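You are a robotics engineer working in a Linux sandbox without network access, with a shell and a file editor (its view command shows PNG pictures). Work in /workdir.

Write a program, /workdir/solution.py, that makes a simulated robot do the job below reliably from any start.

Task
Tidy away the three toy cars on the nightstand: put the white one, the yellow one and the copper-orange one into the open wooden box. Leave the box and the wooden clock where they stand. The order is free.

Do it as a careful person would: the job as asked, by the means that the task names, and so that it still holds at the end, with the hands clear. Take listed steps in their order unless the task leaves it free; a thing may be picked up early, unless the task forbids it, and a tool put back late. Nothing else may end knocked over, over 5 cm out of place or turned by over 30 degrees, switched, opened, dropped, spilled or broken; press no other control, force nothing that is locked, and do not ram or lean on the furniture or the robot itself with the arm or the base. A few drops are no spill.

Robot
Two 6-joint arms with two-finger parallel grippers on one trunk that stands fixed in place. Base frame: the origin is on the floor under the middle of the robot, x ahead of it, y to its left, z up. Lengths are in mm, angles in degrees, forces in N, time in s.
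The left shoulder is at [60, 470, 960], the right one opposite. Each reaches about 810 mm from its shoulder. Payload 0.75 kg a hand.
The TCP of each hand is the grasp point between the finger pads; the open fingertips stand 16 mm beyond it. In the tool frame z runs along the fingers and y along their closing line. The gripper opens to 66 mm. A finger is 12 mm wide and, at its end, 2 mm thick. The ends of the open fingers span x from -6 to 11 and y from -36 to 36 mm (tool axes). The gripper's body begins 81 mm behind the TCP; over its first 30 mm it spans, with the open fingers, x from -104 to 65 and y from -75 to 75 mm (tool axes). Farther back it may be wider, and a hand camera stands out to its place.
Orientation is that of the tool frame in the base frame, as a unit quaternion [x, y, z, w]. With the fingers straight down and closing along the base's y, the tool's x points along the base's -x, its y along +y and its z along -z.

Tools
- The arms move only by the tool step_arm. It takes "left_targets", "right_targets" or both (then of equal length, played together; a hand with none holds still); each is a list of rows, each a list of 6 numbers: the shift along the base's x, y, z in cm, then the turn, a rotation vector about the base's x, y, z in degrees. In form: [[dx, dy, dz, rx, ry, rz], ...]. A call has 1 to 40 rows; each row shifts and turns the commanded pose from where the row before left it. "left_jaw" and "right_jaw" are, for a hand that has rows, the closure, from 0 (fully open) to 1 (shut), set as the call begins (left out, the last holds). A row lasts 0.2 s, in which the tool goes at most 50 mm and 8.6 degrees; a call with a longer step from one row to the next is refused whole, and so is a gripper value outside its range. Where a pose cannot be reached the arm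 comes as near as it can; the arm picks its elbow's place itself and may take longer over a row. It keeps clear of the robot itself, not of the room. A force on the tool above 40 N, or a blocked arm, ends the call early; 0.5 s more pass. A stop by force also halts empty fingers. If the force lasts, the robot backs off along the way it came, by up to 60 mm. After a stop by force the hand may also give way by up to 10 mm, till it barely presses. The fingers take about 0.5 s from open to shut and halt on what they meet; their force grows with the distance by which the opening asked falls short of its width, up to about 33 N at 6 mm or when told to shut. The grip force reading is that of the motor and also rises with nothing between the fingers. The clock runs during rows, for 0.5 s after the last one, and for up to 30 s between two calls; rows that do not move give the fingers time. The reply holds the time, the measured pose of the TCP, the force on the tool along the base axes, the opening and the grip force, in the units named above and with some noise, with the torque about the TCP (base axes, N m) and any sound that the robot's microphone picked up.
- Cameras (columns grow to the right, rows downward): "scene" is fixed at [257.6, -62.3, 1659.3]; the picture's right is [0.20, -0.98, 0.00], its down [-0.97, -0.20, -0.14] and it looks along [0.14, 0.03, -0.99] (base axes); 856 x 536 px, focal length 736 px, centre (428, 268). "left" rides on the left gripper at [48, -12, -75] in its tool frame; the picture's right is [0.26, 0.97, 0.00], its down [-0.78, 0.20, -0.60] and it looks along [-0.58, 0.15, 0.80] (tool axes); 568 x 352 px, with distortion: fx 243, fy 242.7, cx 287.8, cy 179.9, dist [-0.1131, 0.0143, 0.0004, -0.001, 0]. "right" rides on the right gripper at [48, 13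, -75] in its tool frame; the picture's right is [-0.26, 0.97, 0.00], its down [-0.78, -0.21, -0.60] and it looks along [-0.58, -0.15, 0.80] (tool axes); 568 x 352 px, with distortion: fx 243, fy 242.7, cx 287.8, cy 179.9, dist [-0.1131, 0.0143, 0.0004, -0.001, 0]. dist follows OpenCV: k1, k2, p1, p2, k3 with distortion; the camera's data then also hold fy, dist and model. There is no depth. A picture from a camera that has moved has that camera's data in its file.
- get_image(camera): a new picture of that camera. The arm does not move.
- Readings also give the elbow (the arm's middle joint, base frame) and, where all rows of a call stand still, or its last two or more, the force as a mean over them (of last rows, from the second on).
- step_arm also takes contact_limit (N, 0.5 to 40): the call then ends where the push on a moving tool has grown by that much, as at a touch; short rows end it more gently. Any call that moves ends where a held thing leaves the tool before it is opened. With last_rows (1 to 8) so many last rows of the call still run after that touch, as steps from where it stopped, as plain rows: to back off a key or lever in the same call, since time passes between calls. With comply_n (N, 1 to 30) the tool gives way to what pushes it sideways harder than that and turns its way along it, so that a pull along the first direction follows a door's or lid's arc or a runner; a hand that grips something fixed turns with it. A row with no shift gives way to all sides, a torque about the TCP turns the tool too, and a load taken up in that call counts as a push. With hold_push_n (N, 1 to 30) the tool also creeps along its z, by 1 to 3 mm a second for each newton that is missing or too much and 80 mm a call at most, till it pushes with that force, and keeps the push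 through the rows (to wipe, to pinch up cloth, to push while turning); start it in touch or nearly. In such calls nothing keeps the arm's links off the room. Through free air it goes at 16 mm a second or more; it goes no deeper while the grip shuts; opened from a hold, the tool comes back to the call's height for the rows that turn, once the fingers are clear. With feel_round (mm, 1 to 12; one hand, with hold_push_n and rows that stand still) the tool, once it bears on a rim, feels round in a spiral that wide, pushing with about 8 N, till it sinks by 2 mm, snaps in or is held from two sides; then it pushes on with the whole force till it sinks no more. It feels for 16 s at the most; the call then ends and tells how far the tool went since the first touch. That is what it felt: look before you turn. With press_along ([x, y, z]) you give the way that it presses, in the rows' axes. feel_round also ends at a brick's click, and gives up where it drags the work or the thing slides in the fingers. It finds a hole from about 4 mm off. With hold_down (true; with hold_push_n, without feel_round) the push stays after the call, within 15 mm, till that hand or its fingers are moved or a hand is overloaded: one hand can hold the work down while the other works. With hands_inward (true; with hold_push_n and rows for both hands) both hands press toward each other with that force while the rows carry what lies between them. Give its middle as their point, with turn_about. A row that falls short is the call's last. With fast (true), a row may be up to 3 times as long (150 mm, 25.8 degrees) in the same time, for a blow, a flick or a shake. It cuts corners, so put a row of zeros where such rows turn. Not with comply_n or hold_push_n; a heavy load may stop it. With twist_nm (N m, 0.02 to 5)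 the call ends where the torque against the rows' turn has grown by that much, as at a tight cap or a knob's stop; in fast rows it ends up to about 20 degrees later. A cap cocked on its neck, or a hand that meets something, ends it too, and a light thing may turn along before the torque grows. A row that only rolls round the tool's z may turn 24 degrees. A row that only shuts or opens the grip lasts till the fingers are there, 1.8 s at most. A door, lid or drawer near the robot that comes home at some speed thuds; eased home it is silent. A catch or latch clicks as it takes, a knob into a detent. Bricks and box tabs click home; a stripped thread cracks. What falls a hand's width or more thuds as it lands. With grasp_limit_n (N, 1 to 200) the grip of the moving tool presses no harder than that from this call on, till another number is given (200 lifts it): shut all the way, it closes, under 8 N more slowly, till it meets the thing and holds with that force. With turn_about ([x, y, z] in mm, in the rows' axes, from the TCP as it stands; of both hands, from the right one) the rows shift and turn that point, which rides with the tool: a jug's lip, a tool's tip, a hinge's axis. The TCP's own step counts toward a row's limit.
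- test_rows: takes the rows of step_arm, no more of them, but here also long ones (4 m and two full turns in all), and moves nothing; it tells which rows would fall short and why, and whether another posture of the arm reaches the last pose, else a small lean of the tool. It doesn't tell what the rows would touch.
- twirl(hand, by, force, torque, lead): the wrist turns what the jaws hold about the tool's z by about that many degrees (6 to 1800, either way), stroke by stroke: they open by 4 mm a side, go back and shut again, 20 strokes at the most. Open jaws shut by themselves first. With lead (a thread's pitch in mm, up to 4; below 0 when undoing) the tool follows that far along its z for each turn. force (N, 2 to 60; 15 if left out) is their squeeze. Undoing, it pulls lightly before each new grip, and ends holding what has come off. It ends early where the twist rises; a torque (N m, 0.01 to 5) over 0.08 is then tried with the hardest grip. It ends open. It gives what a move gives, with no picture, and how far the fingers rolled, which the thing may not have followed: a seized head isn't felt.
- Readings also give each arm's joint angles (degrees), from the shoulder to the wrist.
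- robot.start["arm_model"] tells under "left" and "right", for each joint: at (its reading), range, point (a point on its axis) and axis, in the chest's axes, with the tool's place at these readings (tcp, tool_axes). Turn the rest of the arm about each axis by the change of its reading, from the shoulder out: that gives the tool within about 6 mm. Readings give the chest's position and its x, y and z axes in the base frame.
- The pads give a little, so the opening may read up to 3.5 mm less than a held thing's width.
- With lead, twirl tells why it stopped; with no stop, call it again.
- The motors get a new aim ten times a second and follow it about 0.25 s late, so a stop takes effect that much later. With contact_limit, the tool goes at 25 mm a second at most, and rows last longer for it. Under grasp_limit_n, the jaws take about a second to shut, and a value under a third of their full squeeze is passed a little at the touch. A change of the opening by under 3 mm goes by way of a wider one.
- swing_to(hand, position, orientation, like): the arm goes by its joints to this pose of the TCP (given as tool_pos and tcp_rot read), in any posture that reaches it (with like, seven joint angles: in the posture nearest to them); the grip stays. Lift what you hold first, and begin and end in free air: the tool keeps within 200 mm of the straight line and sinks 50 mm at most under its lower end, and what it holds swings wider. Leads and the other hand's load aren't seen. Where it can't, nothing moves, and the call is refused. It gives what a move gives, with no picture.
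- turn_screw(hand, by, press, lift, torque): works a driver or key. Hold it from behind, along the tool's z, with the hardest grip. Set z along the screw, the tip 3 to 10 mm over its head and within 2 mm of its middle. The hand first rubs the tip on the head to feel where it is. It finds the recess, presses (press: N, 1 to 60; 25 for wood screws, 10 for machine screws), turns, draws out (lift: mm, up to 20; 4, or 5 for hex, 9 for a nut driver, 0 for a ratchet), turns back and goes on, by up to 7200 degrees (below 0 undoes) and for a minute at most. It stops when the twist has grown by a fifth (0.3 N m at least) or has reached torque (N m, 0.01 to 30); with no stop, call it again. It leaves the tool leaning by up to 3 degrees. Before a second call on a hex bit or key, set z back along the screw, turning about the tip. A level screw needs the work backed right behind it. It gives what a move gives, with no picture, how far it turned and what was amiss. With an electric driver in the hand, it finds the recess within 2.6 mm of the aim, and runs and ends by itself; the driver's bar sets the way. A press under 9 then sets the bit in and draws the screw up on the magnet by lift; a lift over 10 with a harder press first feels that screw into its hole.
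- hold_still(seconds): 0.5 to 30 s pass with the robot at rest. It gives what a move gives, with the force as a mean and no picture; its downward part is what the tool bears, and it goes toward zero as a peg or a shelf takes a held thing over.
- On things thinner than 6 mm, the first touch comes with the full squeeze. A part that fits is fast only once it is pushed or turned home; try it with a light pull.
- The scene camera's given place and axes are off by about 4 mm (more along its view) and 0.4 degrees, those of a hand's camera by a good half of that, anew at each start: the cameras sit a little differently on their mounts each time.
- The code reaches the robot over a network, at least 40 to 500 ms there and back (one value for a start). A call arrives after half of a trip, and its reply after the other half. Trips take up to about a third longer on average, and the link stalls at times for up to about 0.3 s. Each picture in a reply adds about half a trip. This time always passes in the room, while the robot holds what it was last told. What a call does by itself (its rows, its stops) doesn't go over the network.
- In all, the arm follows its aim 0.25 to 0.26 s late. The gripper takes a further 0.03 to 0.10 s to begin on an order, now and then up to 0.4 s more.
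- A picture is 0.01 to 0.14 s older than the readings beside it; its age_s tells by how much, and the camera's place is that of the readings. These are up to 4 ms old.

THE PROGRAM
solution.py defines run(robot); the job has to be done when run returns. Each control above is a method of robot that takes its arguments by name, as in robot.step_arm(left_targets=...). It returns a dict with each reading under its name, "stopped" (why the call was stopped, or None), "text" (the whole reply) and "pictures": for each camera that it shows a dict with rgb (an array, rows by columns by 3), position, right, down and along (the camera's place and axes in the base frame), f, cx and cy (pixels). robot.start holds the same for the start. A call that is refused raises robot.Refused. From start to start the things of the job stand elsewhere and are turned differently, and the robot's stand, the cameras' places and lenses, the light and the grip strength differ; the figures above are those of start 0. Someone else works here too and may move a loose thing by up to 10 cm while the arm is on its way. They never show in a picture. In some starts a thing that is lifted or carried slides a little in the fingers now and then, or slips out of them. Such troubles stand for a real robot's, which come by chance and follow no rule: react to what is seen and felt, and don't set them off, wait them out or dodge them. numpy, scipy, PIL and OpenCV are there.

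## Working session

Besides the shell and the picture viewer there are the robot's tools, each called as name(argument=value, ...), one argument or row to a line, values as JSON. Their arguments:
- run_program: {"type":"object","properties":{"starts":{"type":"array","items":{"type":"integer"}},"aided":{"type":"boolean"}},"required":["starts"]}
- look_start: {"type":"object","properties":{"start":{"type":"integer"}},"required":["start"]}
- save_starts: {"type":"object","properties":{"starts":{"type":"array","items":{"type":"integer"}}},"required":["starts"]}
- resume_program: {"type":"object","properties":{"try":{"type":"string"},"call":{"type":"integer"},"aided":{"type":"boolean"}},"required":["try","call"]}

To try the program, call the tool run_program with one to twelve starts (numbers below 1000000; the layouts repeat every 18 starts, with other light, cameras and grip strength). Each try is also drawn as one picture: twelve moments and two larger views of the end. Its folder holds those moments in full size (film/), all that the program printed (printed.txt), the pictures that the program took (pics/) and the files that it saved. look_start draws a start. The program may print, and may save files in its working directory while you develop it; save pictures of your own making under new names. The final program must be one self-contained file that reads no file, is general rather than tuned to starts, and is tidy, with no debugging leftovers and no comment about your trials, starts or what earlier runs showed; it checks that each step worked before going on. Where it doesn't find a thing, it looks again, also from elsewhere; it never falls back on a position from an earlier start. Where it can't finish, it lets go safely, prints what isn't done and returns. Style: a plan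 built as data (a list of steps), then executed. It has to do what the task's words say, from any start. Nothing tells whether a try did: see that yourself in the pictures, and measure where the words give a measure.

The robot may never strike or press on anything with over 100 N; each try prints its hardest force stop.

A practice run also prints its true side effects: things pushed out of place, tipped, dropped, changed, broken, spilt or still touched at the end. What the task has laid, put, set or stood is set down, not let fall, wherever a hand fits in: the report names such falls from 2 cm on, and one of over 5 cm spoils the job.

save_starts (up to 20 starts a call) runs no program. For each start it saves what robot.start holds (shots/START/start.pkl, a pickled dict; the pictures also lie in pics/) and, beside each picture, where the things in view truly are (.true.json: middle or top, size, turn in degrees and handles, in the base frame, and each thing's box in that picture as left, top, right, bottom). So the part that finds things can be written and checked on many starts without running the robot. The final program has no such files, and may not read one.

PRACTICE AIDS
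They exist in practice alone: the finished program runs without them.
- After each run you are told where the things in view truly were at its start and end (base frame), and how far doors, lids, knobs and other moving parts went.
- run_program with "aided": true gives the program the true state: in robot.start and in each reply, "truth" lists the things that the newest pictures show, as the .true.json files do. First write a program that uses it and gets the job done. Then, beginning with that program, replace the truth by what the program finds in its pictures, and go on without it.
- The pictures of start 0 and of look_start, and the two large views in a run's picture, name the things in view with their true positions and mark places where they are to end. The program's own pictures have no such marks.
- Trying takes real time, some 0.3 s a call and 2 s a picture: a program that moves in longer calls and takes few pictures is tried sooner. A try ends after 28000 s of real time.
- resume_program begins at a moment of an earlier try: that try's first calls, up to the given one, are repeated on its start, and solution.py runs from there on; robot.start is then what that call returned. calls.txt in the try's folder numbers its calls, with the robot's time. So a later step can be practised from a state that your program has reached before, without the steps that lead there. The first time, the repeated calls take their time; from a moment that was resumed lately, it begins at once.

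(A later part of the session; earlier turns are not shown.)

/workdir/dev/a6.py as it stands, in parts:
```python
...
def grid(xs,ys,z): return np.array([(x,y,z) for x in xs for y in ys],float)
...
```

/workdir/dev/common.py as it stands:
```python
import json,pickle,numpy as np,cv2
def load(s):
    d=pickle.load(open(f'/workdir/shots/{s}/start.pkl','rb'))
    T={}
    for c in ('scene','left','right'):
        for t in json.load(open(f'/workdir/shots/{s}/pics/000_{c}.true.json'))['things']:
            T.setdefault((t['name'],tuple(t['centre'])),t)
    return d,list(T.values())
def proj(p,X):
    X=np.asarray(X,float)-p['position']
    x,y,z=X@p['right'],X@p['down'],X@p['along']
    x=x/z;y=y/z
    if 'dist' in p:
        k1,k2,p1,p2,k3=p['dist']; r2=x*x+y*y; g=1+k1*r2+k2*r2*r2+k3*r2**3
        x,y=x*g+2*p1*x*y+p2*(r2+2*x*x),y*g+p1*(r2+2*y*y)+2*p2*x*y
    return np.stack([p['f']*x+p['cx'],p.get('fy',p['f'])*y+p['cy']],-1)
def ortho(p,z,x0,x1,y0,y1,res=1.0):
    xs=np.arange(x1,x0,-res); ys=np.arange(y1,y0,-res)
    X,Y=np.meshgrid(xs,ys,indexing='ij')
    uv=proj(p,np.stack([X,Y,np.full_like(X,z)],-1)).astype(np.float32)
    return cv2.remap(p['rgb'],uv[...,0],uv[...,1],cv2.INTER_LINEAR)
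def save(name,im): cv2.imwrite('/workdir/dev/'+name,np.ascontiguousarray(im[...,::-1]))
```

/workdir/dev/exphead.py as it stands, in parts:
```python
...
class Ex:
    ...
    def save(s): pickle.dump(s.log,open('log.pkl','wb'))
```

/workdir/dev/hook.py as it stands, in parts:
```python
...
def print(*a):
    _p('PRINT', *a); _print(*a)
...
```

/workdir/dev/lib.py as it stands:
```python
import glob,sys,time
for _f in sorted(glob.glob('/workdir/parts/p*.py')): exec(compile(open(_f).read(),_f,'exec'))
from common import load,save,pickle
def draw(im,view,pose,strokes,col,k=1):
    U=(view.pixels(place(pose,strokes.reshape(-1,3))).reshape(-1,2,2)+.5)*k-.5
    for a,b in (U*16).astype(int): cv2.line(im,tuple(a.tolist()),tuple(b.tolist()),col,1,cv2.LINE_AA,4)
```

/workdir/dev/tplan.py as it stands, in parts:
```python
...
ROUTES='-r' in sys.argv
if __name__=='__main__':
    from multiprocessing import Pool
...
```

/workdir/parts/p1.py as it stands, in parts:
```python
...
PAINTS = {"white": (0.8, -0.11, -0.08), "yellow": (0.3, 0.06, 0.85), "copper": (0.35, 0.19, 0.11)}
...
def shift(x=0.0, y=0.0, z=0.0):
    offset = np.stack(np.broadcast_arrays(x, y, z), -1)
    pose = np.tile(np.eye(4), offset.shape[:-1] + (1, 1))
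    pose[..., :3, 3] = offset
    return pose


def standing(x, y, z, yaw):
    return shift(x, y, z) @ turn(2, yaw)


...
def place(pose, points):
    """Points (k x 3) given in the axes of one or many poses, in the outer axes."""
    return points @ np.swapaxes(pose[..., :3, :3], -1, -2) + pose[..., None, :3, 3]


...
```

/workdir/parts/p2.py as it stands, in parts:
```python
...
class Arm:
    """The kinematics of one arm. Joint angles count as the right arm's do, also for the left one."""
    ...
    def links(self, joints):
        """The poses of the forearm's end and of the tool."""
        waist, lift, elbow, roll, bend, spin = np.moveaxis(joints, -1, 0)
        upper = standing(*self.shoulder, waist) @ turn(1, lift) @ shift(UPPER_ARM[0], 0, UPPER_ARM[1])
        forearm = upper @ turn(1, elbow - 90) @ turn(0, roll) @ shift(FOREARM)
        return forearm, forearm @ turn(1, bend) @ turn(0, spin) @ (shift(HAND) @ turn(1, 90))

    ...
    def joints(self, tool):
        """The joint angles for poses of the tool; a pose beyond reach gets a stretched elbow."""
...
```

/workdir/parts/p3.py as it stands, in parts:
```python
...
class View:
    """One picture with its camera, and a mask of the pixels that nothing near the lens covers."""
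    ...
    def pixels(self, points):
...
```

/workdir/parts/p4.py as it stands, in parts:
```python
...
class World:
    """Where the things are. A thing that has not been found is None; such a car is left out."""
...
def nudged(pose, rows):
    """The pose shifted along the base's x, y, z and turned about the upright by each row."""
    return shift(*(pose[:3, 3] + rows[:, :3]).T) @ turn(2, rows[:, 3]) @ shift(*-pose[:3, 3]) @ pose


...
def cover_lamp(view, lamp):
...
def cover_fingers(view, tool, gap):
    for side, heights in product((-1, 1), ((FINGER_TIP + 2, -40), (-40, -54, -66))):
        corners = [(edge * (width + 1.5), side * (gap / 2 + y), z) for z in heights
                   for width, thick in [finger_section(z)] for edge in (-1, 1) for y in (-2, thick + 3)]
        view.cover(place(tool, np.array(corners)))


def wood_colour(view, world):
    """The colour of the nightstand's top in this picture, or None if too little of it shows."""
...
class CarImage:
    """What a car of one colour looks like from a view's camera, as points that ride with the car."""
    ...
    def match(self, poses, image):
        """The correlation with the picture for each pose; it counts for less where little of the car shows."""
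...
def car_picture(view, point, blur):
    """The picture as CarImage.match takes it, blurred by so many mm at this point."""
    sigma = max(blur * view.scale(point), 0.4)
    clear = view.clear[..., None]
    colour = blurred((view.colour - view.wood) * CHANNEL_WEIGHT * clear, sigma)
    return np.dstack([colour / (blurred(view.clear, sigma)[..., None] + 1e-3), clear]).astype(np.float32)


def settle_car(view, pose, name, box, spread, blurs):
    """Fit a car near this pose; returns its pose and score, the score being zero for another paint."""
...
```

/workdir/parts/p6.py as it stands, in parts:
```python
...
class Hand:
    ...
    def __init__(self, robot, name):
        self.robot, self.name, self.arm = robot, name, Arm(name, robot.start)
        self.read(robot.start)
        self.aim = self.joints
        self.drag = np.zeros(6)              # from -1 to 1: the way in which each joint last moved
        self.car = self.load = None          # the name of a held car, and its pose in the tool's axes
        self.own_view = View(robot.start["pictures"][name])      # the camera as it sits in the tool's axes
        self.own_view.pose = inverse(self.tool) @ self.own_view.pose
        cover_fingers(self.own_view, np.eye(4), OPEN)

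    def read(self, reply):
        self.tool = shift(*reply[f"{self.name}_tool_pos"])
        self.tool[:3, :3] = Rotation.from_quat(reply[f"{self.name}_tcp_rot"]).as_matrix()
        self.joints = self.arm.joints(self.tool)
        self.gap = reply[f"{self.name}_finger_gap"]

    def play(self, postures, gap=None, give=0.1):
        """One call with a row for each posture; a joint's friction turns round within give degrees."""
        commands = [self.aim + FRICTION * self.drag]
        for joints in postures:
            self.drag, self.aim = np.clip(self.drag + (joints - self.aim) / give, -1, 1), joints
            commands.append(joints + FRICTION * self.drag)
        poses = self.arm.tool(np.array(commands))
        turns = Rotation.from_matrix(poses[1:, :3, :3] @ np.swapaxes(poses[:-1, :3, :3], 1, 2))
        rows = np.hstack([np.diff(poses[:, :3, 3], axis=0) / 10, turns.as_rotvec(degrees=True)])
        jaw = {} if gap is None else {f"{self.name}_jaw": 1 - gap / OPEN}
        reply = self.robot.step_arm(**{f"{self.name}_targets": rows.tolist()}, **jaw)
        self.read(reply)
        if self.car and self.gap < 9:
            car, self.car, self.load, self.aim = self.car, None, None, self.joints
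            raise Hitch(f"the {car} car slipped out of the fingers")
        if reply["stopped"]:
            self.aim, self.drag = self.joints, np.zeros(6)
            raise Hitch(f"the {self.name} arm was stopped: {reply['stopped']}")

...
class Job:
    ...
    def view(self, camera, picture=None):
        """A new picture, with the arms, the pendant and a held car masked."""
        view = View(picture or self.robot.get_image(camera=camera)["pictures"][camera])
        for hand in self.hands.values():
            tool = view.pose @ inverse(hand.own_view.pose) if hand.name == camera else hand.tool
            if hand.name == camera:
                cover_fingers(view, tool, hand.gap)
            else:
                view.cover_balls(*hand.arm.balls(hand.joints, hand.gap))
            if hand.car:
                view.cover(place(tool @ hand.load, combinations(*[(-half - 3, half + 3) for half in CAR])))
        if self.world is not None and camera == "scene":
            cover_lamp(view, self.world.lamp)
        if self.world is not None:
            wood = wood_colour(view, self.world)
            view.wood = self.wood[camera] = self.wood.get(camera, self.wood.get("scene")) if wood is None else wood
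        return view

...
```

```bash
cd /workdir; cut -c1-190 runs/006_start10/trace.txt | head -220
```

```text
[  0     0s    0r] find_room
[  1     0s    9r]  room (475,-134,0|16) err(5,-4|-74) 0.18 stand (468,-188,691|0) 0.24
[  1     0s    9r] park
[  1     0s   10r]  route l ok L35 B999 K162 C999 o132 J13 peak 0.06 to [290. 386. 964.]
[  3    14s   25r]    off [0.1 2.7 6.7] [ 0.1 -1.  -0.4  0.6  0.8 -0. ] gap 66.1
[  3    14s   25r] park
[  3    14s   26r]  route r ok L1 B999 K76 C999 o80 J21 peak 1.27 to [ 304. -470.  964.]
[  5    21s   33r]    off [2.  2.3 2.9] [ 1.3  0.1 -0.6 -1.   0.4  1.7] gap 66.0
[  5    21s   33r] find_room
[  6    21s   42r]  room (474,-134,0|16) err(4,-4|-74) 0.19 stand (468,-188,691|0) 0.28
[  6    21s   42r] look
[  7    21s   49r]  box (349,-198,691|-0) err(5,-8|-0) 0.37
[  7    21s   50r]  clock (576,-382,791|0) err(6,-10|0) 0.51
[  7    21s   55r]  car copper (461,33,701|-40) up1 err(4,-8|-2) 0.57
[  7    21s   61r]  car copper (460,32,701|139) up-1 err(3,-9|-3) 0.55
[  7    21s   64r]  car white (334,17,701|-108) up1 err(5,-7|0) 0.78
[  7    21s   68r]  car yellow (485,-295,701|40) up1 err(6,-11|4) 0.66
[  7    21s   74r] MOVE white right cost 0.23 tilt 0->3 grip (334,17,707|-108) rest (355,-255,711|-165)
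[  7    21s   74r] reach
[  8    56s   95r]    gap 50.0 -> 49.9
[  8    56s   97r]  route r ok L51 B30 K130 C42 o59 J12 peak 0.01 to [334.  17. 767.]
[ 11    69s  109r]    off [-0.7 -1.4 -8. ] [-0.1  1.4 -1.2  0.3  0.9  0.5] gap 49.9
[ 11    69s  109r] close_in
[ 12    69s  114r]  car white (326,24,701|-107) up1 err(-3,-0|1) 0.77
[ 12    69s  115r]  sighted (326,23,703|-107) err(-3,-1|1) in tool [-5.2  9.  55.7]
[ 12    69s  116r]  route r ok L53 B61 K319 C12 o60 J8 peak 0.04 to [326.  23. 733.]
[ 13    75s  121r]    off [ 0.  -0.5  0.6] [-0.1 -0.3  0.6  0.2 -0.4  0. ] gap 49.9
[ 14    75s  126r]  car white (329,30,701|73) up1 err(0,6|1) 0.51
[ 14    75s  126r]  sighted (329,28,704|74) err(-0,4|2) in tool [-6.2 -1.  29.8]
[ 15    81s  130r]    off [-0.9 -0.6 -0.4] [ 0.1  0.1 -0.1 -0.1  0.3  0.1] gap 49.9
[ 16    81s  134r]  car white (327,24,701|-107) up1 err(-2,-0|1) 0.74
[ 16    81s  135r]  sighted (327,23,702|-107) err(-2,-1|1) in tool [ 4.2 -0.6 31.7]
[ 16    81s  135r] grip gripz 708.0 restz 719.8
[ 17    86s  139r]    off [ 0.6 -0.3  0.6] [-0.  -0.  -0.1 -0.1  0.1 -0.5] gap 49.9
[ 23    91s  145r]    touch True z 710.1 steps [1.5 2.7 0.2 0.4 0. ] Fz [ 5.  5.  7.  9. 14.  6.]
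[ 24    92s  147r]    gap 0.0 -> 26.7
[ 24    92s  147r] lift
[ 25    94s  150r]    off [ -3.3  -4.6 -14.3] [-0.1  1.5 -0.2  0.5  0.1 -0.1] gap 26.7
[ 25    94s  150r] carry
[ 25    94s  152r]  route r ok L52 B32 K140 C61 o42 J6 peak 0.74 to [ 355. -254.  805.]
[ 28   105s  166r]    off [-3.  -1.3 -1.7] [-0.8  0.5 -0.7  3.1  1.7 -3.2] gap 26.5
[ 28   105s  166r] aim_at_box
[ 29   105s  168r]  sighted box (343,-190,693|0) err(-1,-0|0)
[ 29   105s  174r]  route r ok L49 B33 K139 C106 o60 J18 peak 0.02 to [ 340. -247.  807.]
[ 30   113s  182r]    off [2.6 2.4 2.2] [ 0.2 -0.  -0.5 -0.4  0.1  0.6] gap 26.5
[ 30   113s  182r] set_down gripz 708.0 restz 722.4
[ 30   113s  184r]  route r ok L39 B20 K142 C87 o51 J5 peak 0.06 to [ 340. -247.  738.]
[ 32   121s  192r]    off [0.4 0.  0.8] [ 0.3 -0.1 -0.  -0.7  0.2  0.6] gap 26.5
[ 41   128s  202r]    touch True z 720.3 steps [ 3.3  3.2  3.   2.3  1.8  1.2  1.3 -0.1] Fz [ 5.  5.  6.  7.  6. 10. 13. 18.  6.]
[ 41   128s  202r] let_go
[ 42   130s  207r]    gap 39.0 -> 39.1
[ 43   132s  209r]    off [-1.3 -1.4 -4.6] [ 0.   0.8 -0.2 -0.2  0.   0.2] gap 39.2
[ 43   132s  211r]  route r ok L38 B13 K139 C91 o45 J6 peak 0.14 to [ 340. -247.  807.]
[ 44   137s  216r]    off [1.3 1.8 1.5] [ 0.   0.  -0.5  0.3  0.4 -0.3] gap 39.2
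[ 44   137s  216r] confirm
[ 45   137s  221r]  car white (342,-251,711|17) up1 err(-2,-1|-0) 0.77
[ 45   137s  222r]  sighted (342,-251,710|17) err(-2,-1|-0) in tool [-9.2  2.2 99.1]
[ 45   137s  222r] park
[ 45   137s  224r]  route r ok L55 B40 K147 C73 o64 J18 peak 0.01 to [ 304. -470.  964.]
[ 47   149s  235r]    off [2.9 1.9 2.2] [ 1.1  0.1 -0.5 -0.8 -0.1  1.3] gap 39.2
[ 47   149s  235r] look
[ 48   149s  239r]  box (349,-198,691|-0) err(5,-8|-0) 0.36
[ 48   149s  240r]  clock (576,-382,791|0) err(6,-10|0) 0.49
[ 48   149s  244r]  car copper (461,33,701|-40) up1 err(4,-8|-2) 0.57
[ 48   149s  250r]  car copper (460,32,701|140) up-1 err(3,-9|-2) 0.55
[ 48   149s  254r]  car white (348,-259,711|18) up1 err(4,-9|1) 0.76
[ 48   149s  258r]  car yellow (485,-295,701|40) up1 err(6,-11|4) 0.66
[ 48   149s  264r] MOVE copper left cost 0.23 tilt 10->10 grip (460,34,708|140) rest (348,5,701|-20)
[ 48   149s  264r] reach
[ 49   175s  281r]    gap 50.0 -> 49.7
[ 49   175s  282r]  route l ok L86 B97 K290 C42 o111 J14 peak 0.00 to [452.  40. 767.]
[ 51   182s  288r]    off [-0.7  4.6 -4.8] [ 0.7 -0.2  1.4 -1.4 -1.   1.4] gap 49.7
[ 51   182s  288r] close_in
[ 52   182s  293r]  car copper (454,42,701|-35) up1 err(-3,1|3) 0.72
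[ 52   182s  294r]  sighted (455,42,700|-35) err(-2,1|3) in tool [ 5.7  0.5 61.6]
[ 52   182s  296r]  route l ok L92 B83 K286 C12 o133 J11 peak 0.04 to [450.  45. 731.]
[ 53   189s  301r]    off [ 0.3  1.1 -0. ] [ 0.1 -0.1  0.2 -0.  -0.1  0.4] gap 49.7
[ 54   189s  307r]  car copper (456,44,701|-35) up1 err(-1,3|3) 0.66
[ 54   189s  308r]  sighted (456,44,700|-35) err(-1,3|3) in tool [-0.6  1.7 31.7]
[ 54   189s  308r] grip gripz 706.5 restz 707.8
[ 55   195s  312r]    off [-0.9 -0.5  0.1] [-0.2  0.1 -0.3  0.2  0.4 -0.3] gap 49.7
[ 60   198s  317r]    touch True z 711.5 steps [3.  0.7 0.5 0. ] Fz [ 7.  8.  9. 16.  3.]
[ 61   200s  320r]    gap 0.0 -> 26.7
[ 61   200s  320r] lift
[ 62   202s  323r]    off [ -2.3   2.5 -13.3] [-0.1  1.8 -1.1  0.3  0.7 -0.4] gap 26.7
[ 62   202s  323r] carry
[ 62   202s  325r]  route l ok L79 B56 K271 C210 o68 J8 peak 0.62 to [337.   9. 767.]
[ 63   207s  332r]    off [ 1.8 -0.6  2.9] [-0.4 -0.1 -0.3  1.7  0.4 -1. ] gap 26.6
[ 63   207s  332r] set_down gripz 706.5 restz 707.8
[ 63   207s  335r]  route l ok L96 B45 K290 C192 o69 J15 peak 0.00 to [347.   5. 724.]
[ 64   210s  340r]    off [ 2.3 -1.7 10.6] [ 0.2 -1.5  0.8 -0.  -0.5 -0.4] gap 26.6
[ 65   212s  342r]    off [0.2 0.1 0.5] [ 0.1  0.  -0.2 -0.2  0.3  0.2] gap 26.6
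[ 73   218s  352r]    touch True z 710.2 steps [2.1 1.7 2.3 4.6 0.1 0.2 0. ] Fz [ 7.  6.  6.  6.  6.  9. 12.  3.]
[ 73   218s  352r] let_go
[ 74   219s  354r]    gap 39.0 -> 38.2
[ 75   221s  356r]    off [ -4.4   5.9 -12.7] [-0.2  1.2  0.3  0.2  0.2 -0.2] gap 38.8
[ 75   221s  357r]  route l ok L100 B42 K291 C192 o68 J14 peak 0.00 to [337.   9. 767.]
[ 76   223s  359r]    off [ 3.5 -4.3  0.9] [ 0.2  0.5 -1.2 -0.3  0.   0.5] gap 38.8
[ 76   223s  359r] confirm
[ 77   223s  364r]  car copper (343,1,701|-22) up1 err(-5,2|2) 0.72
[ 77   223s  365r]  sighted (345,1,697|-21) err(-3,2|3) in tool [ 7.4 -1.6 70.8]
[ 77   223s  365r] park
[ 77   223s  366r]  route l ok L96 B58 K295 C45 o72 J21 peak 0.00 to [290. 386. 964.]
[ 79   233s  374r]    off [ 0.6 -1.2  8.1] [-0.8 -1.  -0.8  0.7  0.9 -1.1] gap 38.8
[ 79   233s  374r] look
[ 80   233s  378r]  box (349,-197,691|-0) err(5,-7|-0) 0.36
[ 80   233s  379r]  clock (576,-382,791|0) err(6,-10|0) 0.49
[ 80   233s  382r]  car copper (352,-8,701|-24) up1 err(4,-7|-0) 0.62
[ 80   233s  385r]  car white (348,-259,711|18) up1 err(4,-9|1) 0.76
[ 80   233s  388r]  car yellow (485,-295,701|40) up1 err(6,-11|4) 0.66
[ 80   233s  394r] MOVE copper right cost 0.09 tilt 10->9 grip (351,-8,708|156) rest (350,-153,711|-3)
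[ 80   233s  394r] reach
[ 81   253s  408r]    gap 50.0 -> 50.4
[ 81   253s  410r]  route r ok L65 B30 K143 C42 o62 J15 peak 0.00 to [341.  -3. 767.]
[ 84   265s  422r]    off [ 0.6 -0.7 -4.1] [ 0.   0.9 -0.8 -0.3  0.6  1. ] gap 50.4
[ 84   265s  422r] close_in
[ 85   265s  427r]  car copper (344,-1,701|-23) up1 err(-4,0|1) 0.74
[ 85   265s  427r]  sighted (345,-2,698|-23) err(-3,-1|1) in tool [ 9.4  4.2 64.2]
[ 85   265s  428r]  route r ok L67 B35 K284 C12 o71 J11 peak 0.03 to [340.   0. 728.]
[ 86   271s  432r]    off [-0.7 -2.4 -0.5] [-0.  -0.1  0.2 -0.1  0.4  0. ] gap 50.4
[ 87   272s  434r]    off [ 0.6  1.3 -1.1] [-0.  -0.   0.3  0.  -0.9  0.1] gap 50.4
[ 88   272s  438r]  car copper (346,-2,701|-23) up1 err(-2,-1|1) 0.73
[ 88   272s  439r]  sighted (347,-2,700|-23) err(-1,-1|1) in tool [-2.3 -1.4 28.3]
[ 88   272s  439r] grip gripz 706.4 restz 719.1
[ 89   277s  442r]    off [-0.7  0.1  0.4] [ 0.1 -0.1  0.1 -0.1  0.  -0.1] gap 50.4
[ 95   281s  448r]    touch True z 709.7 steps [ 2.3  2.7  0.2  0.  -0. ] Fz [ 5.  7.  6. 10. 13.  5.]
[ 96   283s  450r]    gap 0.0 -> 26.8
[ 96   283s  450r] lift
[ 97   284s  452r]    off [-0.5 -3.8 -9.7] [-0.2  1.4 -0.8  0.2  0.7 -0.2] gap 26.8
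[ 97   284s  452r] carry
[ 97   284s  454r]  route r ok L51 B30 K165 C93 o59 J5 peak 0.39 to [ 349. -153.  804.]
[ 99   292s  466r]    off [-1.2  1.9  9.1] [-0.5 -1.3 -0.4  5.4  1.3 -5.4] gap 26.8
[ 99   292s  466r] aim_at_box
[100   292s  469r]  sighted box (343,-192,690|1) err(-1,-2|1)
[100   292s  474r]  route r ok L43 B30 K165 C86 o68 J9 peak 0.02 to [ 342. -147.  803.]
[101   300s  484r]    off [-0.1  1.5  4.7] [-0.2 -0.7  0.2  1.6 -0.1 -1.7] gap 26.8
[101   300s  484r] set_down gripz 706.4 restz 717.9
[101   300s  485r]  route r ok L46 B23 K186 C64 o71 J10 peak 0.02 to [ 342. -147.  734.]
[102   304s  490r]    off [ 0.9 -1.5 -1.1] [-0.1  0.2 -0.1 -0.6  0.2  0.2] gap 26.8
[108   309s  499r]    touch True z 722.3 steps [3.5 2.8 0.2 1.3 0.1] Fz [ 7.  6.  7. 10. 11.  3.]
[108   309s  499r] let_go
[109   311s  501r]    gap 39.0 -> 38.5
[110   313s  502r]    off [-1.7 -1.8 -5.8] [-0.1  0.8 -0.   0.5 -0.1 -0. ] gap 38.5
[110   313s  503r]  route r ok L50 B24 K180 C55 o64 J11 peak 0.02 to [ 342. -147.  803.]
[111   316s  506r]    off [0.6 2.7 1.7] [ 0.2  0.  -0.4 -0.2  0.2  0.3] gap 38.5
[111   316s  506r] confirm
[112   316s  510r]  car copper (312,-157,711|-158) up1 err(-33,-14|3) 0.42
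[112   316s  514r]  car copper (312,-157,711|-158) up1 err(-33,-14|3) 0.42
[112   316s  519r]  car copper (310,-166,715|-150) up-0 err(-35,-23|11) 0.36
[112   316s  519r] PRINT Trouble: the copper car is not where it was seen.
[112   316s  519r] park
[112   316s  519r] park
[112   316s  521r]  route r ok L49 B35 K124 C61 o67 J12 peak 0.02 to [ 304. -470.  964.]
[114   336s  535r]    off [2.5 2.6 0.4] [ 0.9  0.3 -0.3 -0.4 -0.2  0.8] gap 38.5
[114   336s  535r] look
[115   336s  539r]  box (349,-197,691|-0) err(5,-7|-0) 0.35
[115   336s  540r]  clock (576,-382,791|0) err(6,-10|0) 0.48
[115   336s  543r]  car copper (374,-150,711|5) up1 err(29,-7|-14) 0.25
[115   336s  549r]  car copper (379,-150,715|7) up0 err(34,-7|-12) 0.39
[115   336s  552r]  car white (348,-259,711|18) up1 err(4,-9|1) 0.76
[115   336s  556r]  car yellow (485,-295,701|40) up1 err(6,-11|4) 0.65
[116   356s  569r]    gap 66.0 -> 65.5
[116   356s  571r]  route r ok L67 B118 K141 C156 o83 J14 peak 0.00 to [ 385. -304.  895.]
[120   371s  584r]    off [ 0.7  0.4 -1.8] [-0.6  0.3 -0.4  2.1 -0.6 -1.7] gap 65.5
[121   371s  588r]  car copper (548,-435,701|123) up1 err(69,-151|87) 0.42
[121   371s  594r]  car copper (537,-349,705|-90) up-0 err(58,-65|54) 0.55
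[121   371s  595r]  route r ok L66 B115 K143 C155 o84 J14 peak 0.00 to [ 304. -470.  964.]
[124   390s  613r]    off [ 0.4 -0.2  1.3] [ 0.7  0.2 -0.4 -1.   0.5  1.1] gap 65.5
[124   390s  619r] MOVE yellow right cost 0.32 tilt -10->-7 grip (484,-296,708|33) rest (349,-154,711|-176)
[124   390s  619r] reach
[125   398s  625r]    gap 50.0 -> 50.6
[125   398s  627r]  route r ok L66 B22 K28 C41 o109 J2 peak 0.09 to [ 475. -302.  767.]
[127   408s  637r]    off [-2.1 -0.8 -3.8] [ 0.4  0.4  0.1 -1.6  0.1  1.5] gap 50.6
[127   408s  637r] close_in
[128   408s  643r]  car yellow (479,-286,701|37) up1 err(0,-2|1) 0.85
[128   408s  644r]  sighted (479,-286,702|37) err(0,-2|1) in tool [  4.3 -10.5  62.7]
[128   408s  645r]  route r ok L59 B17 K19 C11 o143 J1 peak 0.21 to [ 475. -290.  732.]
[129   415s  652r]    off [-0.4 -0.4  0.5] [ 0.1 -0.1  0.1 -0.5  0.1  0.9] gap 50.6
[130   415s  657r]  car yellow (480,-287,701|37) up1 err(1,-3|1) 0.86
[130   415s  658r]  sighted (480,-287,701|36) err(1,-3|0) in tool [ 1.   0.9 32.2]
[130   415s  658r] grip gripz 708.2 restz 719.2
[131   420s  663r]    off [ 0.2 -0.8 -0.6] [ 0.   0.1 -0.1 -0.6  0.1  0.6] gap 50.6
[137   425s  669r]    touch True z 708.4 steps [3.4 2.9 1.1 0.2 0. ] Fz [ 7.  8.  6. 11. 18.  9.]
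[138   426s  672r]    gap 0.0 -> 26.6
[138   426s  672r] lift
[139   428s  674r]    off [-3.  -1.8 -7.1] [-0.2  0.9  0.   0.4 -0.1 -0.8] gap 26.6
[139   428s  674r] carry
[139   428s  677r]  route r ok L57 B21 K16 C26 o41 J7 peak 0.37 to [ 348. -155.  804.]
[144   449s  710r]    off [ 1.6 -1.2 -1. ] [-0.9  0.3 -0.5  3.5  0.8 -3.7] gap 26.6
[144   449s  710r] aim_at_box
[145   449s  713r]  sighted box (347,-192,691|0) err(3,-2|0)
[145   449s  719r]  route r ok L54 B37 K168 C68 o42 J10 peak 0.01 to [ 347. -196.  802.]
[146   456s  728r]    off [ 0.2 -1.3 -1.8] [-0.1  0.3 -0.2 -0.2  0.3 -0.4] gap 26.6
[146   456s  728r] set_down gripz 708.2 restz 717.3
[146   456s  729r]  route r ok L57 B22 K164 C18 o37 J13 peak 0.02 to [ 347. -196.  733.]
[147   461s  736r]    off [-1.5  1.8  3.7] [ 0.4 -0.8  0.5 -0.1 -0.4  0.3] gap 26.6
[148   462s  738r]    off [ 1.  -0.4  0.3] [-0.2  0.  -0.1  0.1  0.1 -0.2] gap 26.6
[156   468s  750r]    touch True z 717.9 steps [2.4 2.  3.6 3.5 0.3 0.4 0. ] Fz [ 6.  6.  7.  6.  6. 13. 17.  5.]
[156   468s  750r] let_go
[157   470s  753r]    gap 39.0 -> 38.3
[158   472s  756r]    off [-0.2 -0.7 -4.1] [-0.1  0.7 -0.3  0.2 -0.1  0. ] gap 38.3
[158   472s  757r]  route r ok L55 B36 K159 C15 o41 J12 peak 0.01 to [ 347. -196.  802.]
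[159   476s  761r]    off [-1.2 -0.9 -0. ] [-0.  -0.1  0.1  0.2  0.2 -0.4] gap 38.3
[159   476s  761r] confirm
[160   476s  766r]  car yellow (351,-196,711|-4) up1 err(-1,-3|0) 0.81
[160   476s  766r]  sighted (352,-196,713|-5) err(-0,-3|-1) in tool [-10.7   9.7  88.5]
[160   476s  766r] park
[160   476s  769r]  route r ok L58 B36 K153 C61 o47 J15 peak 0.01 to [ 304. -470.  964.]
[163   491s  788r]    off [ 1.9 -0.4  1.4] [ 0.6  0.3 -0.6 -0.9  0.3  1.2] gap 38.3
[163   491s  788r] look
[164   491s  792r]  box (349,-198,691|-0) err(5,-8|-0) 0.34
[164   491s  793r]  clock (576,-382,791|0) err(6,-10|0) 0.48
[164   491s  796r]  car copper (400,-146,711|174) up1 err(55,-3|-25) 0.25
[164   491s  801r]  car copper (379,-149,715|7) up0 err(34,-6|-12) 0.38
[164   491s  805r]  car white (348,-259,711|18) up1 err(4,-9|1) 0.75
[164   491s  808r]  car yellow (354,-202,711|-1) up1 err(2,-9|3) 0.63
[165   512s  827r]    gap 66.0 -> 65.5
[165   512s  828r]  route r ok L67 B117 K143 C156 o83 J14 peak 0.00 to [ 385. -304.  895.]
[168   522s  857r]    off [ 0.5 -0.1 -1.9] [-0.5  0.2  0.   0.3 -0.8 -0.3] gap 65.5
[169   522s  862r]  car copper (549,-436,701|125) up1 err(205,-186|-72) 0.41
```

View /workdir/runs/006_start10/film.png

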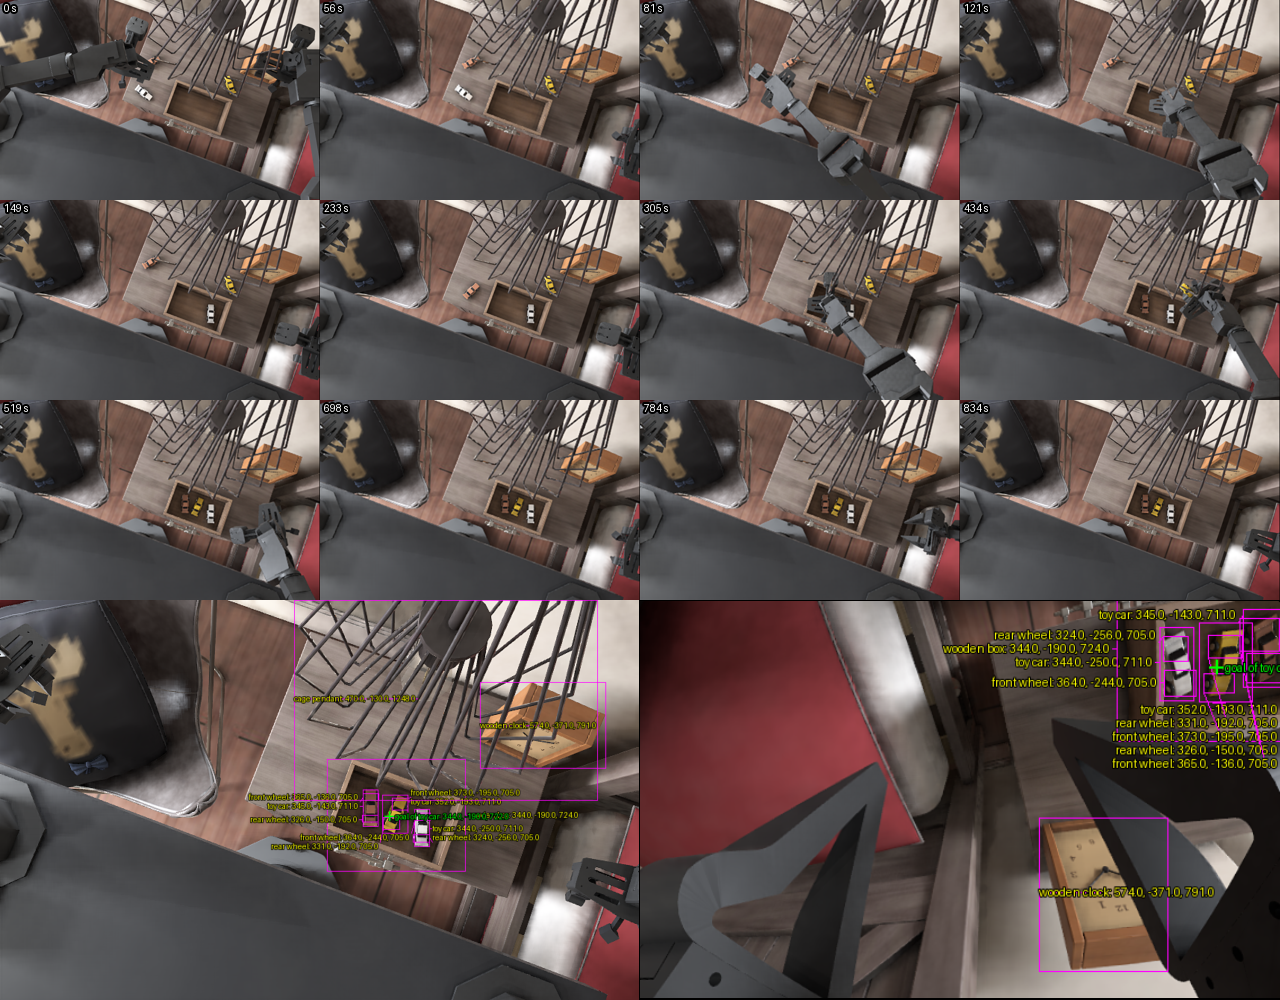

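```bash
cd /workdir/dev; cat > pics.py <<'EOF'
# pics.py RUN [indices]: sheet of the pictures taken
from lib import *
def runlog(r): return pickle.load(open(glob.glob(f'/workdir/runs/{int(r):03d}_*/log.pkl')[0],'rb'))
if __name__=='__main__':
    log=runlog(sys.argv[1]); want=[int(a) for a in sys.argv[2:]]; ims=[]; last=None
    for i,(n,kw,r) in enumerate(log):
        if n!='get_image': continue
        K=[(t['centre'][:2],t['yaw']) for t in r.get('truth',[]) if 'clock' in t['name']]
        if not want:
            print(i,kw['camera'],kw.get('step'),K if K!=last else '',end='; '); last=K or last
        if i in want:
            im=r['pictures'][kw['camera']]['rgb']
            if kw['camera']=='scene':
                v=View(r['pictures']['scene']); u=v.pixels(kw['world']['stand'][:3,3]).astype(int); x=int(np.clip(u[0]-284,0,856-568)); y=int(np.clip(u[1]-176,0,536-352)); im=im[y:y+352,x:x+568]
            im=im.copy(); cv2.putText(im,f"{i} {kw['camera']} {kw.get('step')}",(5,15),0,.5,(0,255,0)); ims.append(im)
    if ims:
        while len(ims)%3: ims.append(ims[0]*0)
        save('z.png',np.vstack([np.hstack(ims[i:i+3]) for i in range(0,len(ims),3)]))
EOF
python pics.py 6; python pics.py 6 12 14 16 29 45 100 112 115 121 145 160 164; sed -n '221,400p' ../runs/006_start10/trace.txt | cut -c1-150 | grep -E 'MOVE|route|PRINT|end'
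```

```text
1 scene find_room [([570.0, -372.0], -90.0)]; 6 scene find_room ; 7 scene look ; 12 right close_in []; 14 right close_in []; 16 right close_in []; 29 right aim_at_box ; 45 right confirm ; 48 scene look ; 52 left close_in ; 54 left close_in ; 77 left confirm ; 80 scene look ; 85 right close_in ; 88 right close_in ; 100 right aim_at_box ; 112 right confirm ; 115 scene look ; 121 right look ; 128 right close_in ; 130 right close_in ; 145 right aim_at_box ; 160 right confirm ; 164 scene look ; 169 right look ; 177 right close_in ; 181 scene look ; 187 right look ; 195 right close_in [([574.0, -370.0], -95.0)]; 199 scene look [([574.0, -371.0], -95.0)]; 205 right look ; 212 right close_in ; 215 scene look ; 219 right look ; [169   522s  870r]  route r ok L68 B115 K142 C155 o83 J14 peak 0.00 to [ 304. -470.  964.]
[172   543s  891r] MOVE copper right cost 13.31 tilt 50->38 grip (533,-344,706|120) rest (365,-140,711|63)
[173   550s  901r]  route r ok L30 B9 K13 C17 o98 J13 peak 0.42 to [ 511. -304.  745.]
[177   566s  926r] PRINT Trouble: the copper car is not where it was seen.
[177   566s  930r]  route r ok L31 B15 K13 C10 o89 J5 peak 0.32 to [ 304. -470.  964.]
[182   612s  980r]  route r ok L67 B118 K141 C156 o83 J14 peak 0.00 to [ 385. -304.  895.]
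[187   626s 1004r]  route r ok L68 B115 K143 C153 o83 J14 peak 0.00 to [ 304. -470.  964.]
[190   646s 1023r] MOVE copper right cost 13.45 tilt -50->-40 grip (535,-344,711|-46) rest (348,-420,701|-60)
[191   652s 1034r]  route r ok L24 B4 K8 C17 o92 J6 peak 0.77 to [ 519. -300.  748.]
[195   669s 1066r] PRINT Trouble: the copper car is not where it was seen.
[195   669s 1071r]  route r ok L26 B4 K9 C39 o96 J5 peak 0.73 to [ 304. -470.  964.]
[200   720s 1133r]  route r ok L67 B118 K147 C156 o83 J13 peak 0.00 to [ 385. -304.  895.]
[205   735s 1155r]  route r ok L67 B116 K148 C155 o84 J14 peak 0.00 to [ 304. -470.  964.]
[208   754s 1176r] MOVE copper right cost 16.43 tilt 50->39 grip (536,-410,706|-123) rest (355,-144,711|81)
[209   760s 1183r]  route r ok L151 B67 K8 C14 o9 J24 peak 0.74 to [ 511. -448.  745.]
[212   769s 1206r] PRINT Trouble: the copper car is not where it was seen.
[212   769s 1207r]  route r ok L191 B81 K8 C127 o9 J24 peak 0.70 to [ 290. -554.  964.]
[216   806s 1251r]  route r ok L67 B115 K145 C156 o83 J14 peak 0.00 to [ 385. -304.  895.]
[219   813s 1269r]  route r ok L68 B118 K150 C158 o85 J14 peak 0.00 to [ 304. -470.  964.]
[222   834s 1293r] MOVE copper right cost 13.85 tilt 50->40 grip (540,-342,706|116) rest (373,-420,701|100)
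[222   834s 1293r] PRINT Not in the box: ['copper']
[222   834s 1293r] end
```

View /workdir/dev/z.png

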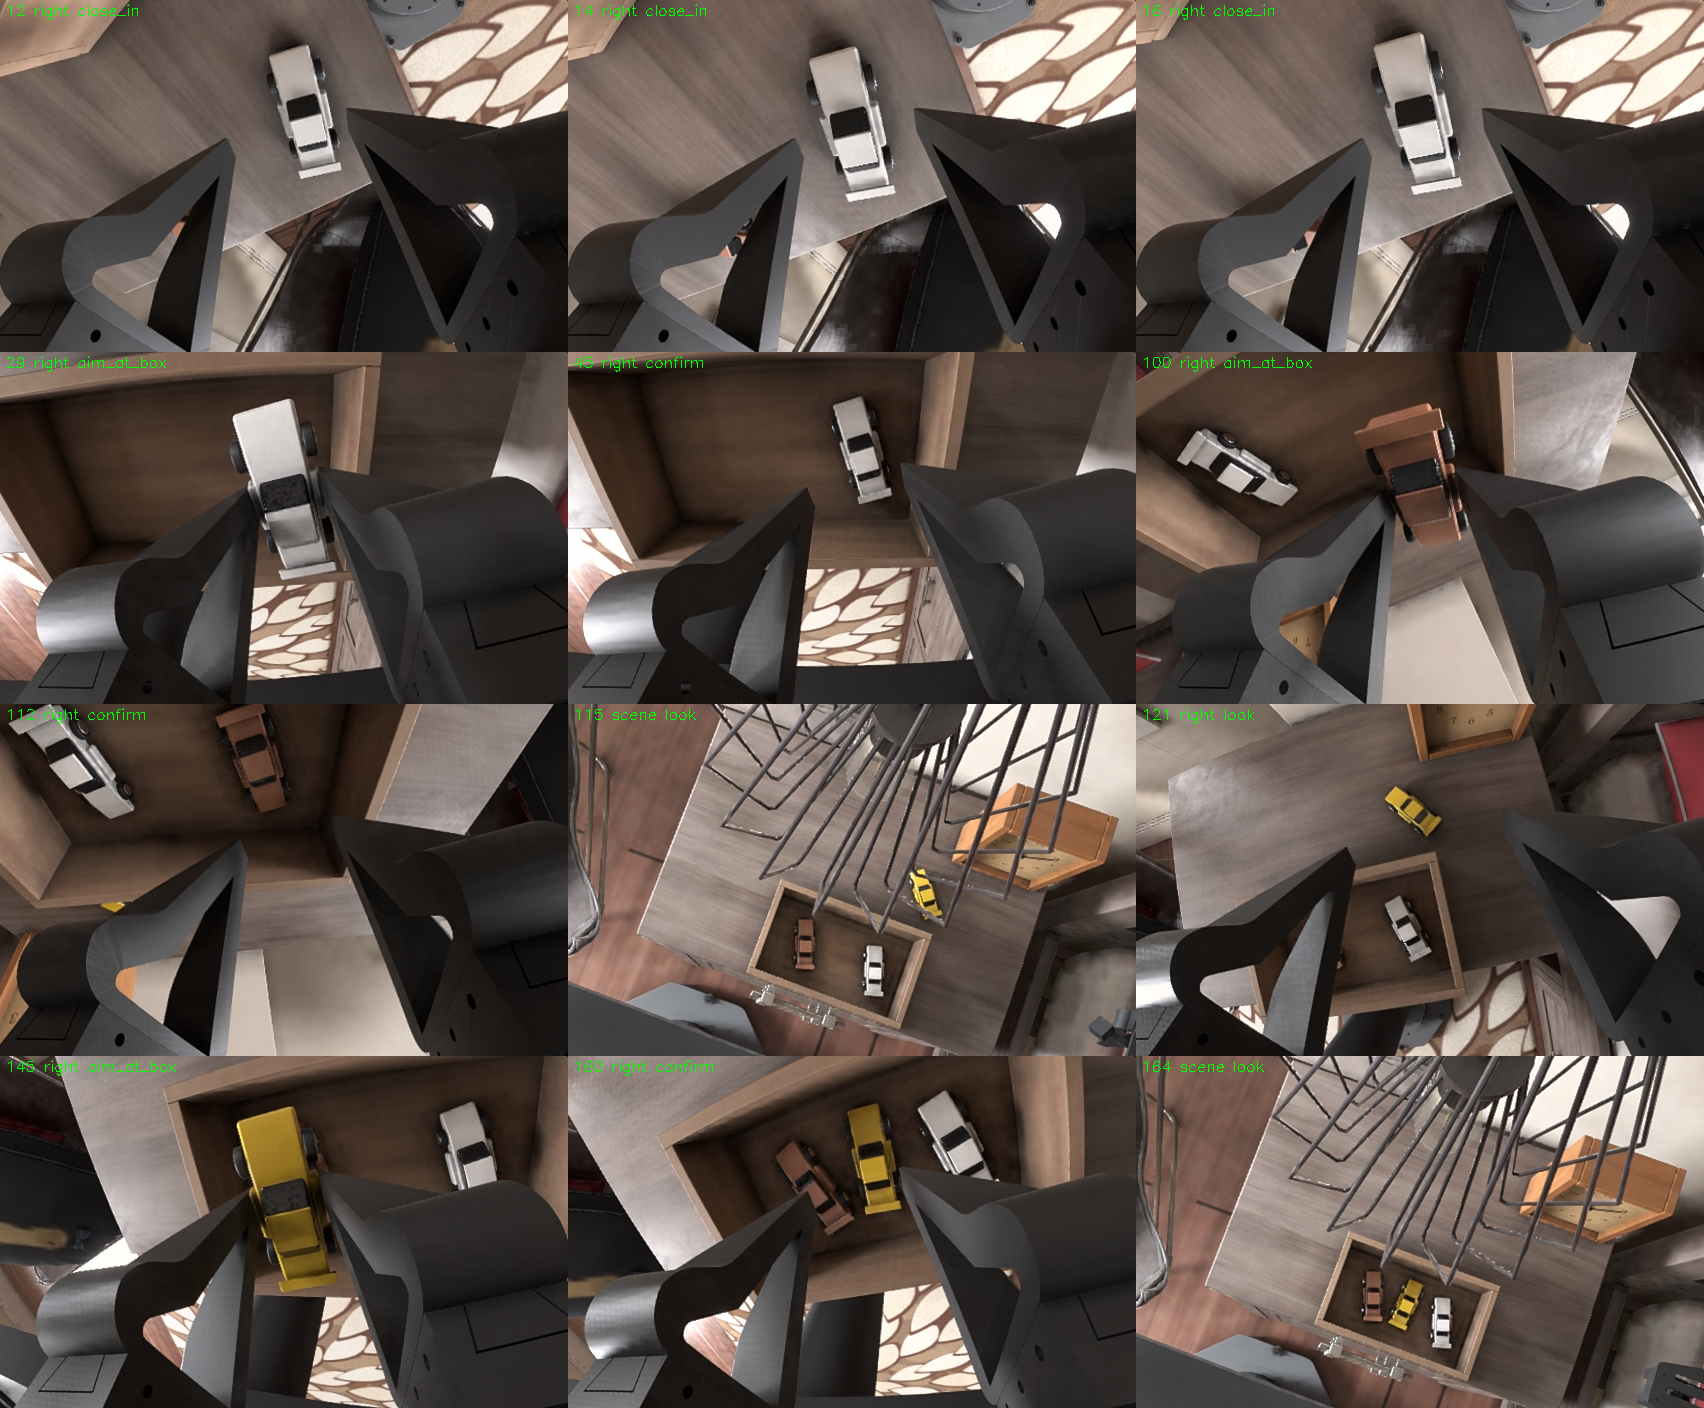

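```bash
cd /workdir/dev; cat > lag.py <<'EOF'
from pics import *
rows=[]
for R in sys.argv[1:]:
  log=runlog(R); st=log[0][2]
  for h in('left','right'):
    arm=Arm(h,st)
    def T(r):
        P=shift(*r[h+'_tool_pos']); P[:3,:3]=Rotation.from_quat(r[h+'_tcp_rot']).as_matrix(); return P
    C=T(st); q=arm.joints(C); d=np.zeros(6); pz=q.copy(); held=0
    for i,(n,kw,r) in enumerate(log):
        if n!='step_arm' or h+'_targets' not in kw: continue
        if r['stopped']: break
        q0=q.copy()
        for row in kw[h+'_targets']:
            C=C.copy(); C[:3,3]+=np.array(row[:3])*10; C[:3,:3]=Rotation.from_rotvec(row[3:],degrees=True).as_matrix()@C[:3,:3]
            q=arm.joints(C); H=np.array([.25,.9,.45,.15,.2,.1]); pz=np.clip(pz,q-H,q+H)
        d=(q-pz)/H; qr=arm.joints(T(r))
        if len(kw[h+'_targets'])>1 and h+'_jaw' not in kw: rows.append((int(R),h=='left',i,qr,qr-q,d,arm,C.copy(),T(r)))
import matplotlib; matplotlib.use('Agg'); import matplotlib.pyplot as plt
fig,ax=plt.subplots(2,6,figsize=(20,8))
for k in(0,1):
    S=[r for r in rows if r[1]==k]; Q=np.array([r[3] for r in S]); E=np.array([r[4] for r in S]); D=np.array([r[5] for r in S]); arm=S[0][6]
    F,Tl=arm.links(Q); rad=lambda P:np.hypot(*(P[:,:2,3]-arm.shoulder[:2]).T)
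    el=59.55*np.cos(np.radians(Q[:,1]))+300*np.sin(np.radians(Q[:,1])); w=rad(F); hm=rad(Tl@shift(0,0,-110))
    X=[w,(2*el+w+hm)/4,(w+hm)/2-el,Q[:,4],hm-w,Q[:,5]]
    for j in range(6): ax[k,j].scatter(X[j],E[:,j],c=D[:,j],cmap='coolwarm',s=14); ax[k,j].grid(); ax[k,j].set_title(f'{"LR"[1-k]} joint {j}')
plt.tight_layout(); plt.savefig('z.png',dpi=80)
EOF
python lag.py 6 || echo fail
cat > cols.py <<'EOF'
from pics import *
np.set_printoptions(precision=2,suppress=True,linewidth=200)
for R in sys.argv[1:]:
  log=runlog(R)
  for i,(n,kw,r) in enumerate(log):
    if n!='get_image' or kw['world'] is None or kw['world']['box'] is None or i>170: continue
    w=World(**kw['world']); cam=kw['camera']; v=View(r['pictures'][cam]); H=kw['hands']
    if cam=='scene': cover_lamp(v,w.lamp)
    else: cover_fingers(v,H[cam]['tool'],H[cam]['gap'])
    v.wood=wood_colour(v,w)
    if v.wood is None: continue
    for t in r['truth']:
        if 'toy' not in t['name'] or t['centre'][2]>715: continue
        P=standing(*t['centre'][:2],t['centre'][2]-2,t['yaw']); best=None
        for nm in PAINTS:
            p,s=settle_car(v,nudged(P,np.array([[5,-8,0,0.]])*(cam=='scene'))[0],nm,w.box,[2,2,.1,2],(1.5,))
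            L=CarImage(v,p,nm,w.box,1.5); s=L.match(p[None],car_picture(v,p[:3,3],1))[0]
            if best is None or s>best[0]: best=s,nm,p,L
        s,nm,p,L=best; px=v.pixels(place(p,L.points)); c=v.read(v.colour,px)-v.wood; ok=(v.read(v.clear,px)>.99)&(L.open>0); bg=(L.colours==0).all(1)
        if (ok&L.painted).sum()<100: continue
        m=lambda k:np.median(c[k&ok],0)
        print(i,cam[0],'BOX' if t['centre'][2]>708 else '   ',nm[:3],f'{s:.2f}','ring',m(bg),'paint-ring',m(L.painted)-m(bg),'dark-ring',m(~L.painted&~bg)-m(bg))
EOF
python cols.py 6 | sort -k3,4 | cut -c1-130 | awk 'NR%1==0' | head -60
```

```text
fail
14 r     whi 0.72 ring [-0.19 -0.04 -0.02] paint-ring [ 0.63 -0.05 -0.03] dark-ring [-1.02 -0.03 -0.01]
12 r     whi 0.76 ring [-0.21 -0.03 -0.02] paint-ring [ 0.72 -0.06 -0.03] dark-ring [-0.99 -0.04 -0.02]Traceback (most recent call last):
  File "/workdir/dev/lag.py", line 19, in <module>
    import matplotlib; matplotlib.use('Agg'); import matplotlib.pyplot as plt
    ^^^^^^^^^^^^^^^^^
ModuleNotFoundError: No module named 'matplotlib'
Traceback (most recent call last):
  File "/workdir/dev/cols.py", line 16, in <module>
    p,s=settle_car(v,nudged(P,np.array([[5,-8,0,0.]])*(cam=='scene'))[0],nm,w.box,[2,2,.1,2],(1.5,))
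        ~~~~~~~~~~^^^^^^^^^^^^^^^^^^^^^^^^^^^^^^^^^^^^^^^^^^^^^^^^^^^^^^^^^^^^^^^^^^^^^^^^^^^^^^^^^^
  File "/workdir/parts/p4.py", line 238, in settle_car
    return pose, score * (look.paint(pose) == name)
                          ~~~~~~~~~~^^^^^^
  File "/workdir/parts/p4.py", line 216, in paint
    colours = self.view.read(self.view.colour, pixels)[self.view.read(self.view.clear, pixels) > 0.9]
              ~~~~~~~~~~~~~~^^^^^^^^^^^^^^^^^^^^^^^^^^
  File "/workdir/parts/p3.py", line 51, in read
    values = cv2.remap(image, padded.reshape(-1, 1024, 2), None, cv2.INTER_LINEAR)
cv2.error: OpenCV(4.12.0) /io/opencv/modules/imgproc/src/imgwarp.cpp:1703: error: (-215:Assertion failed) !_map1.empty() in function 'remap'
```

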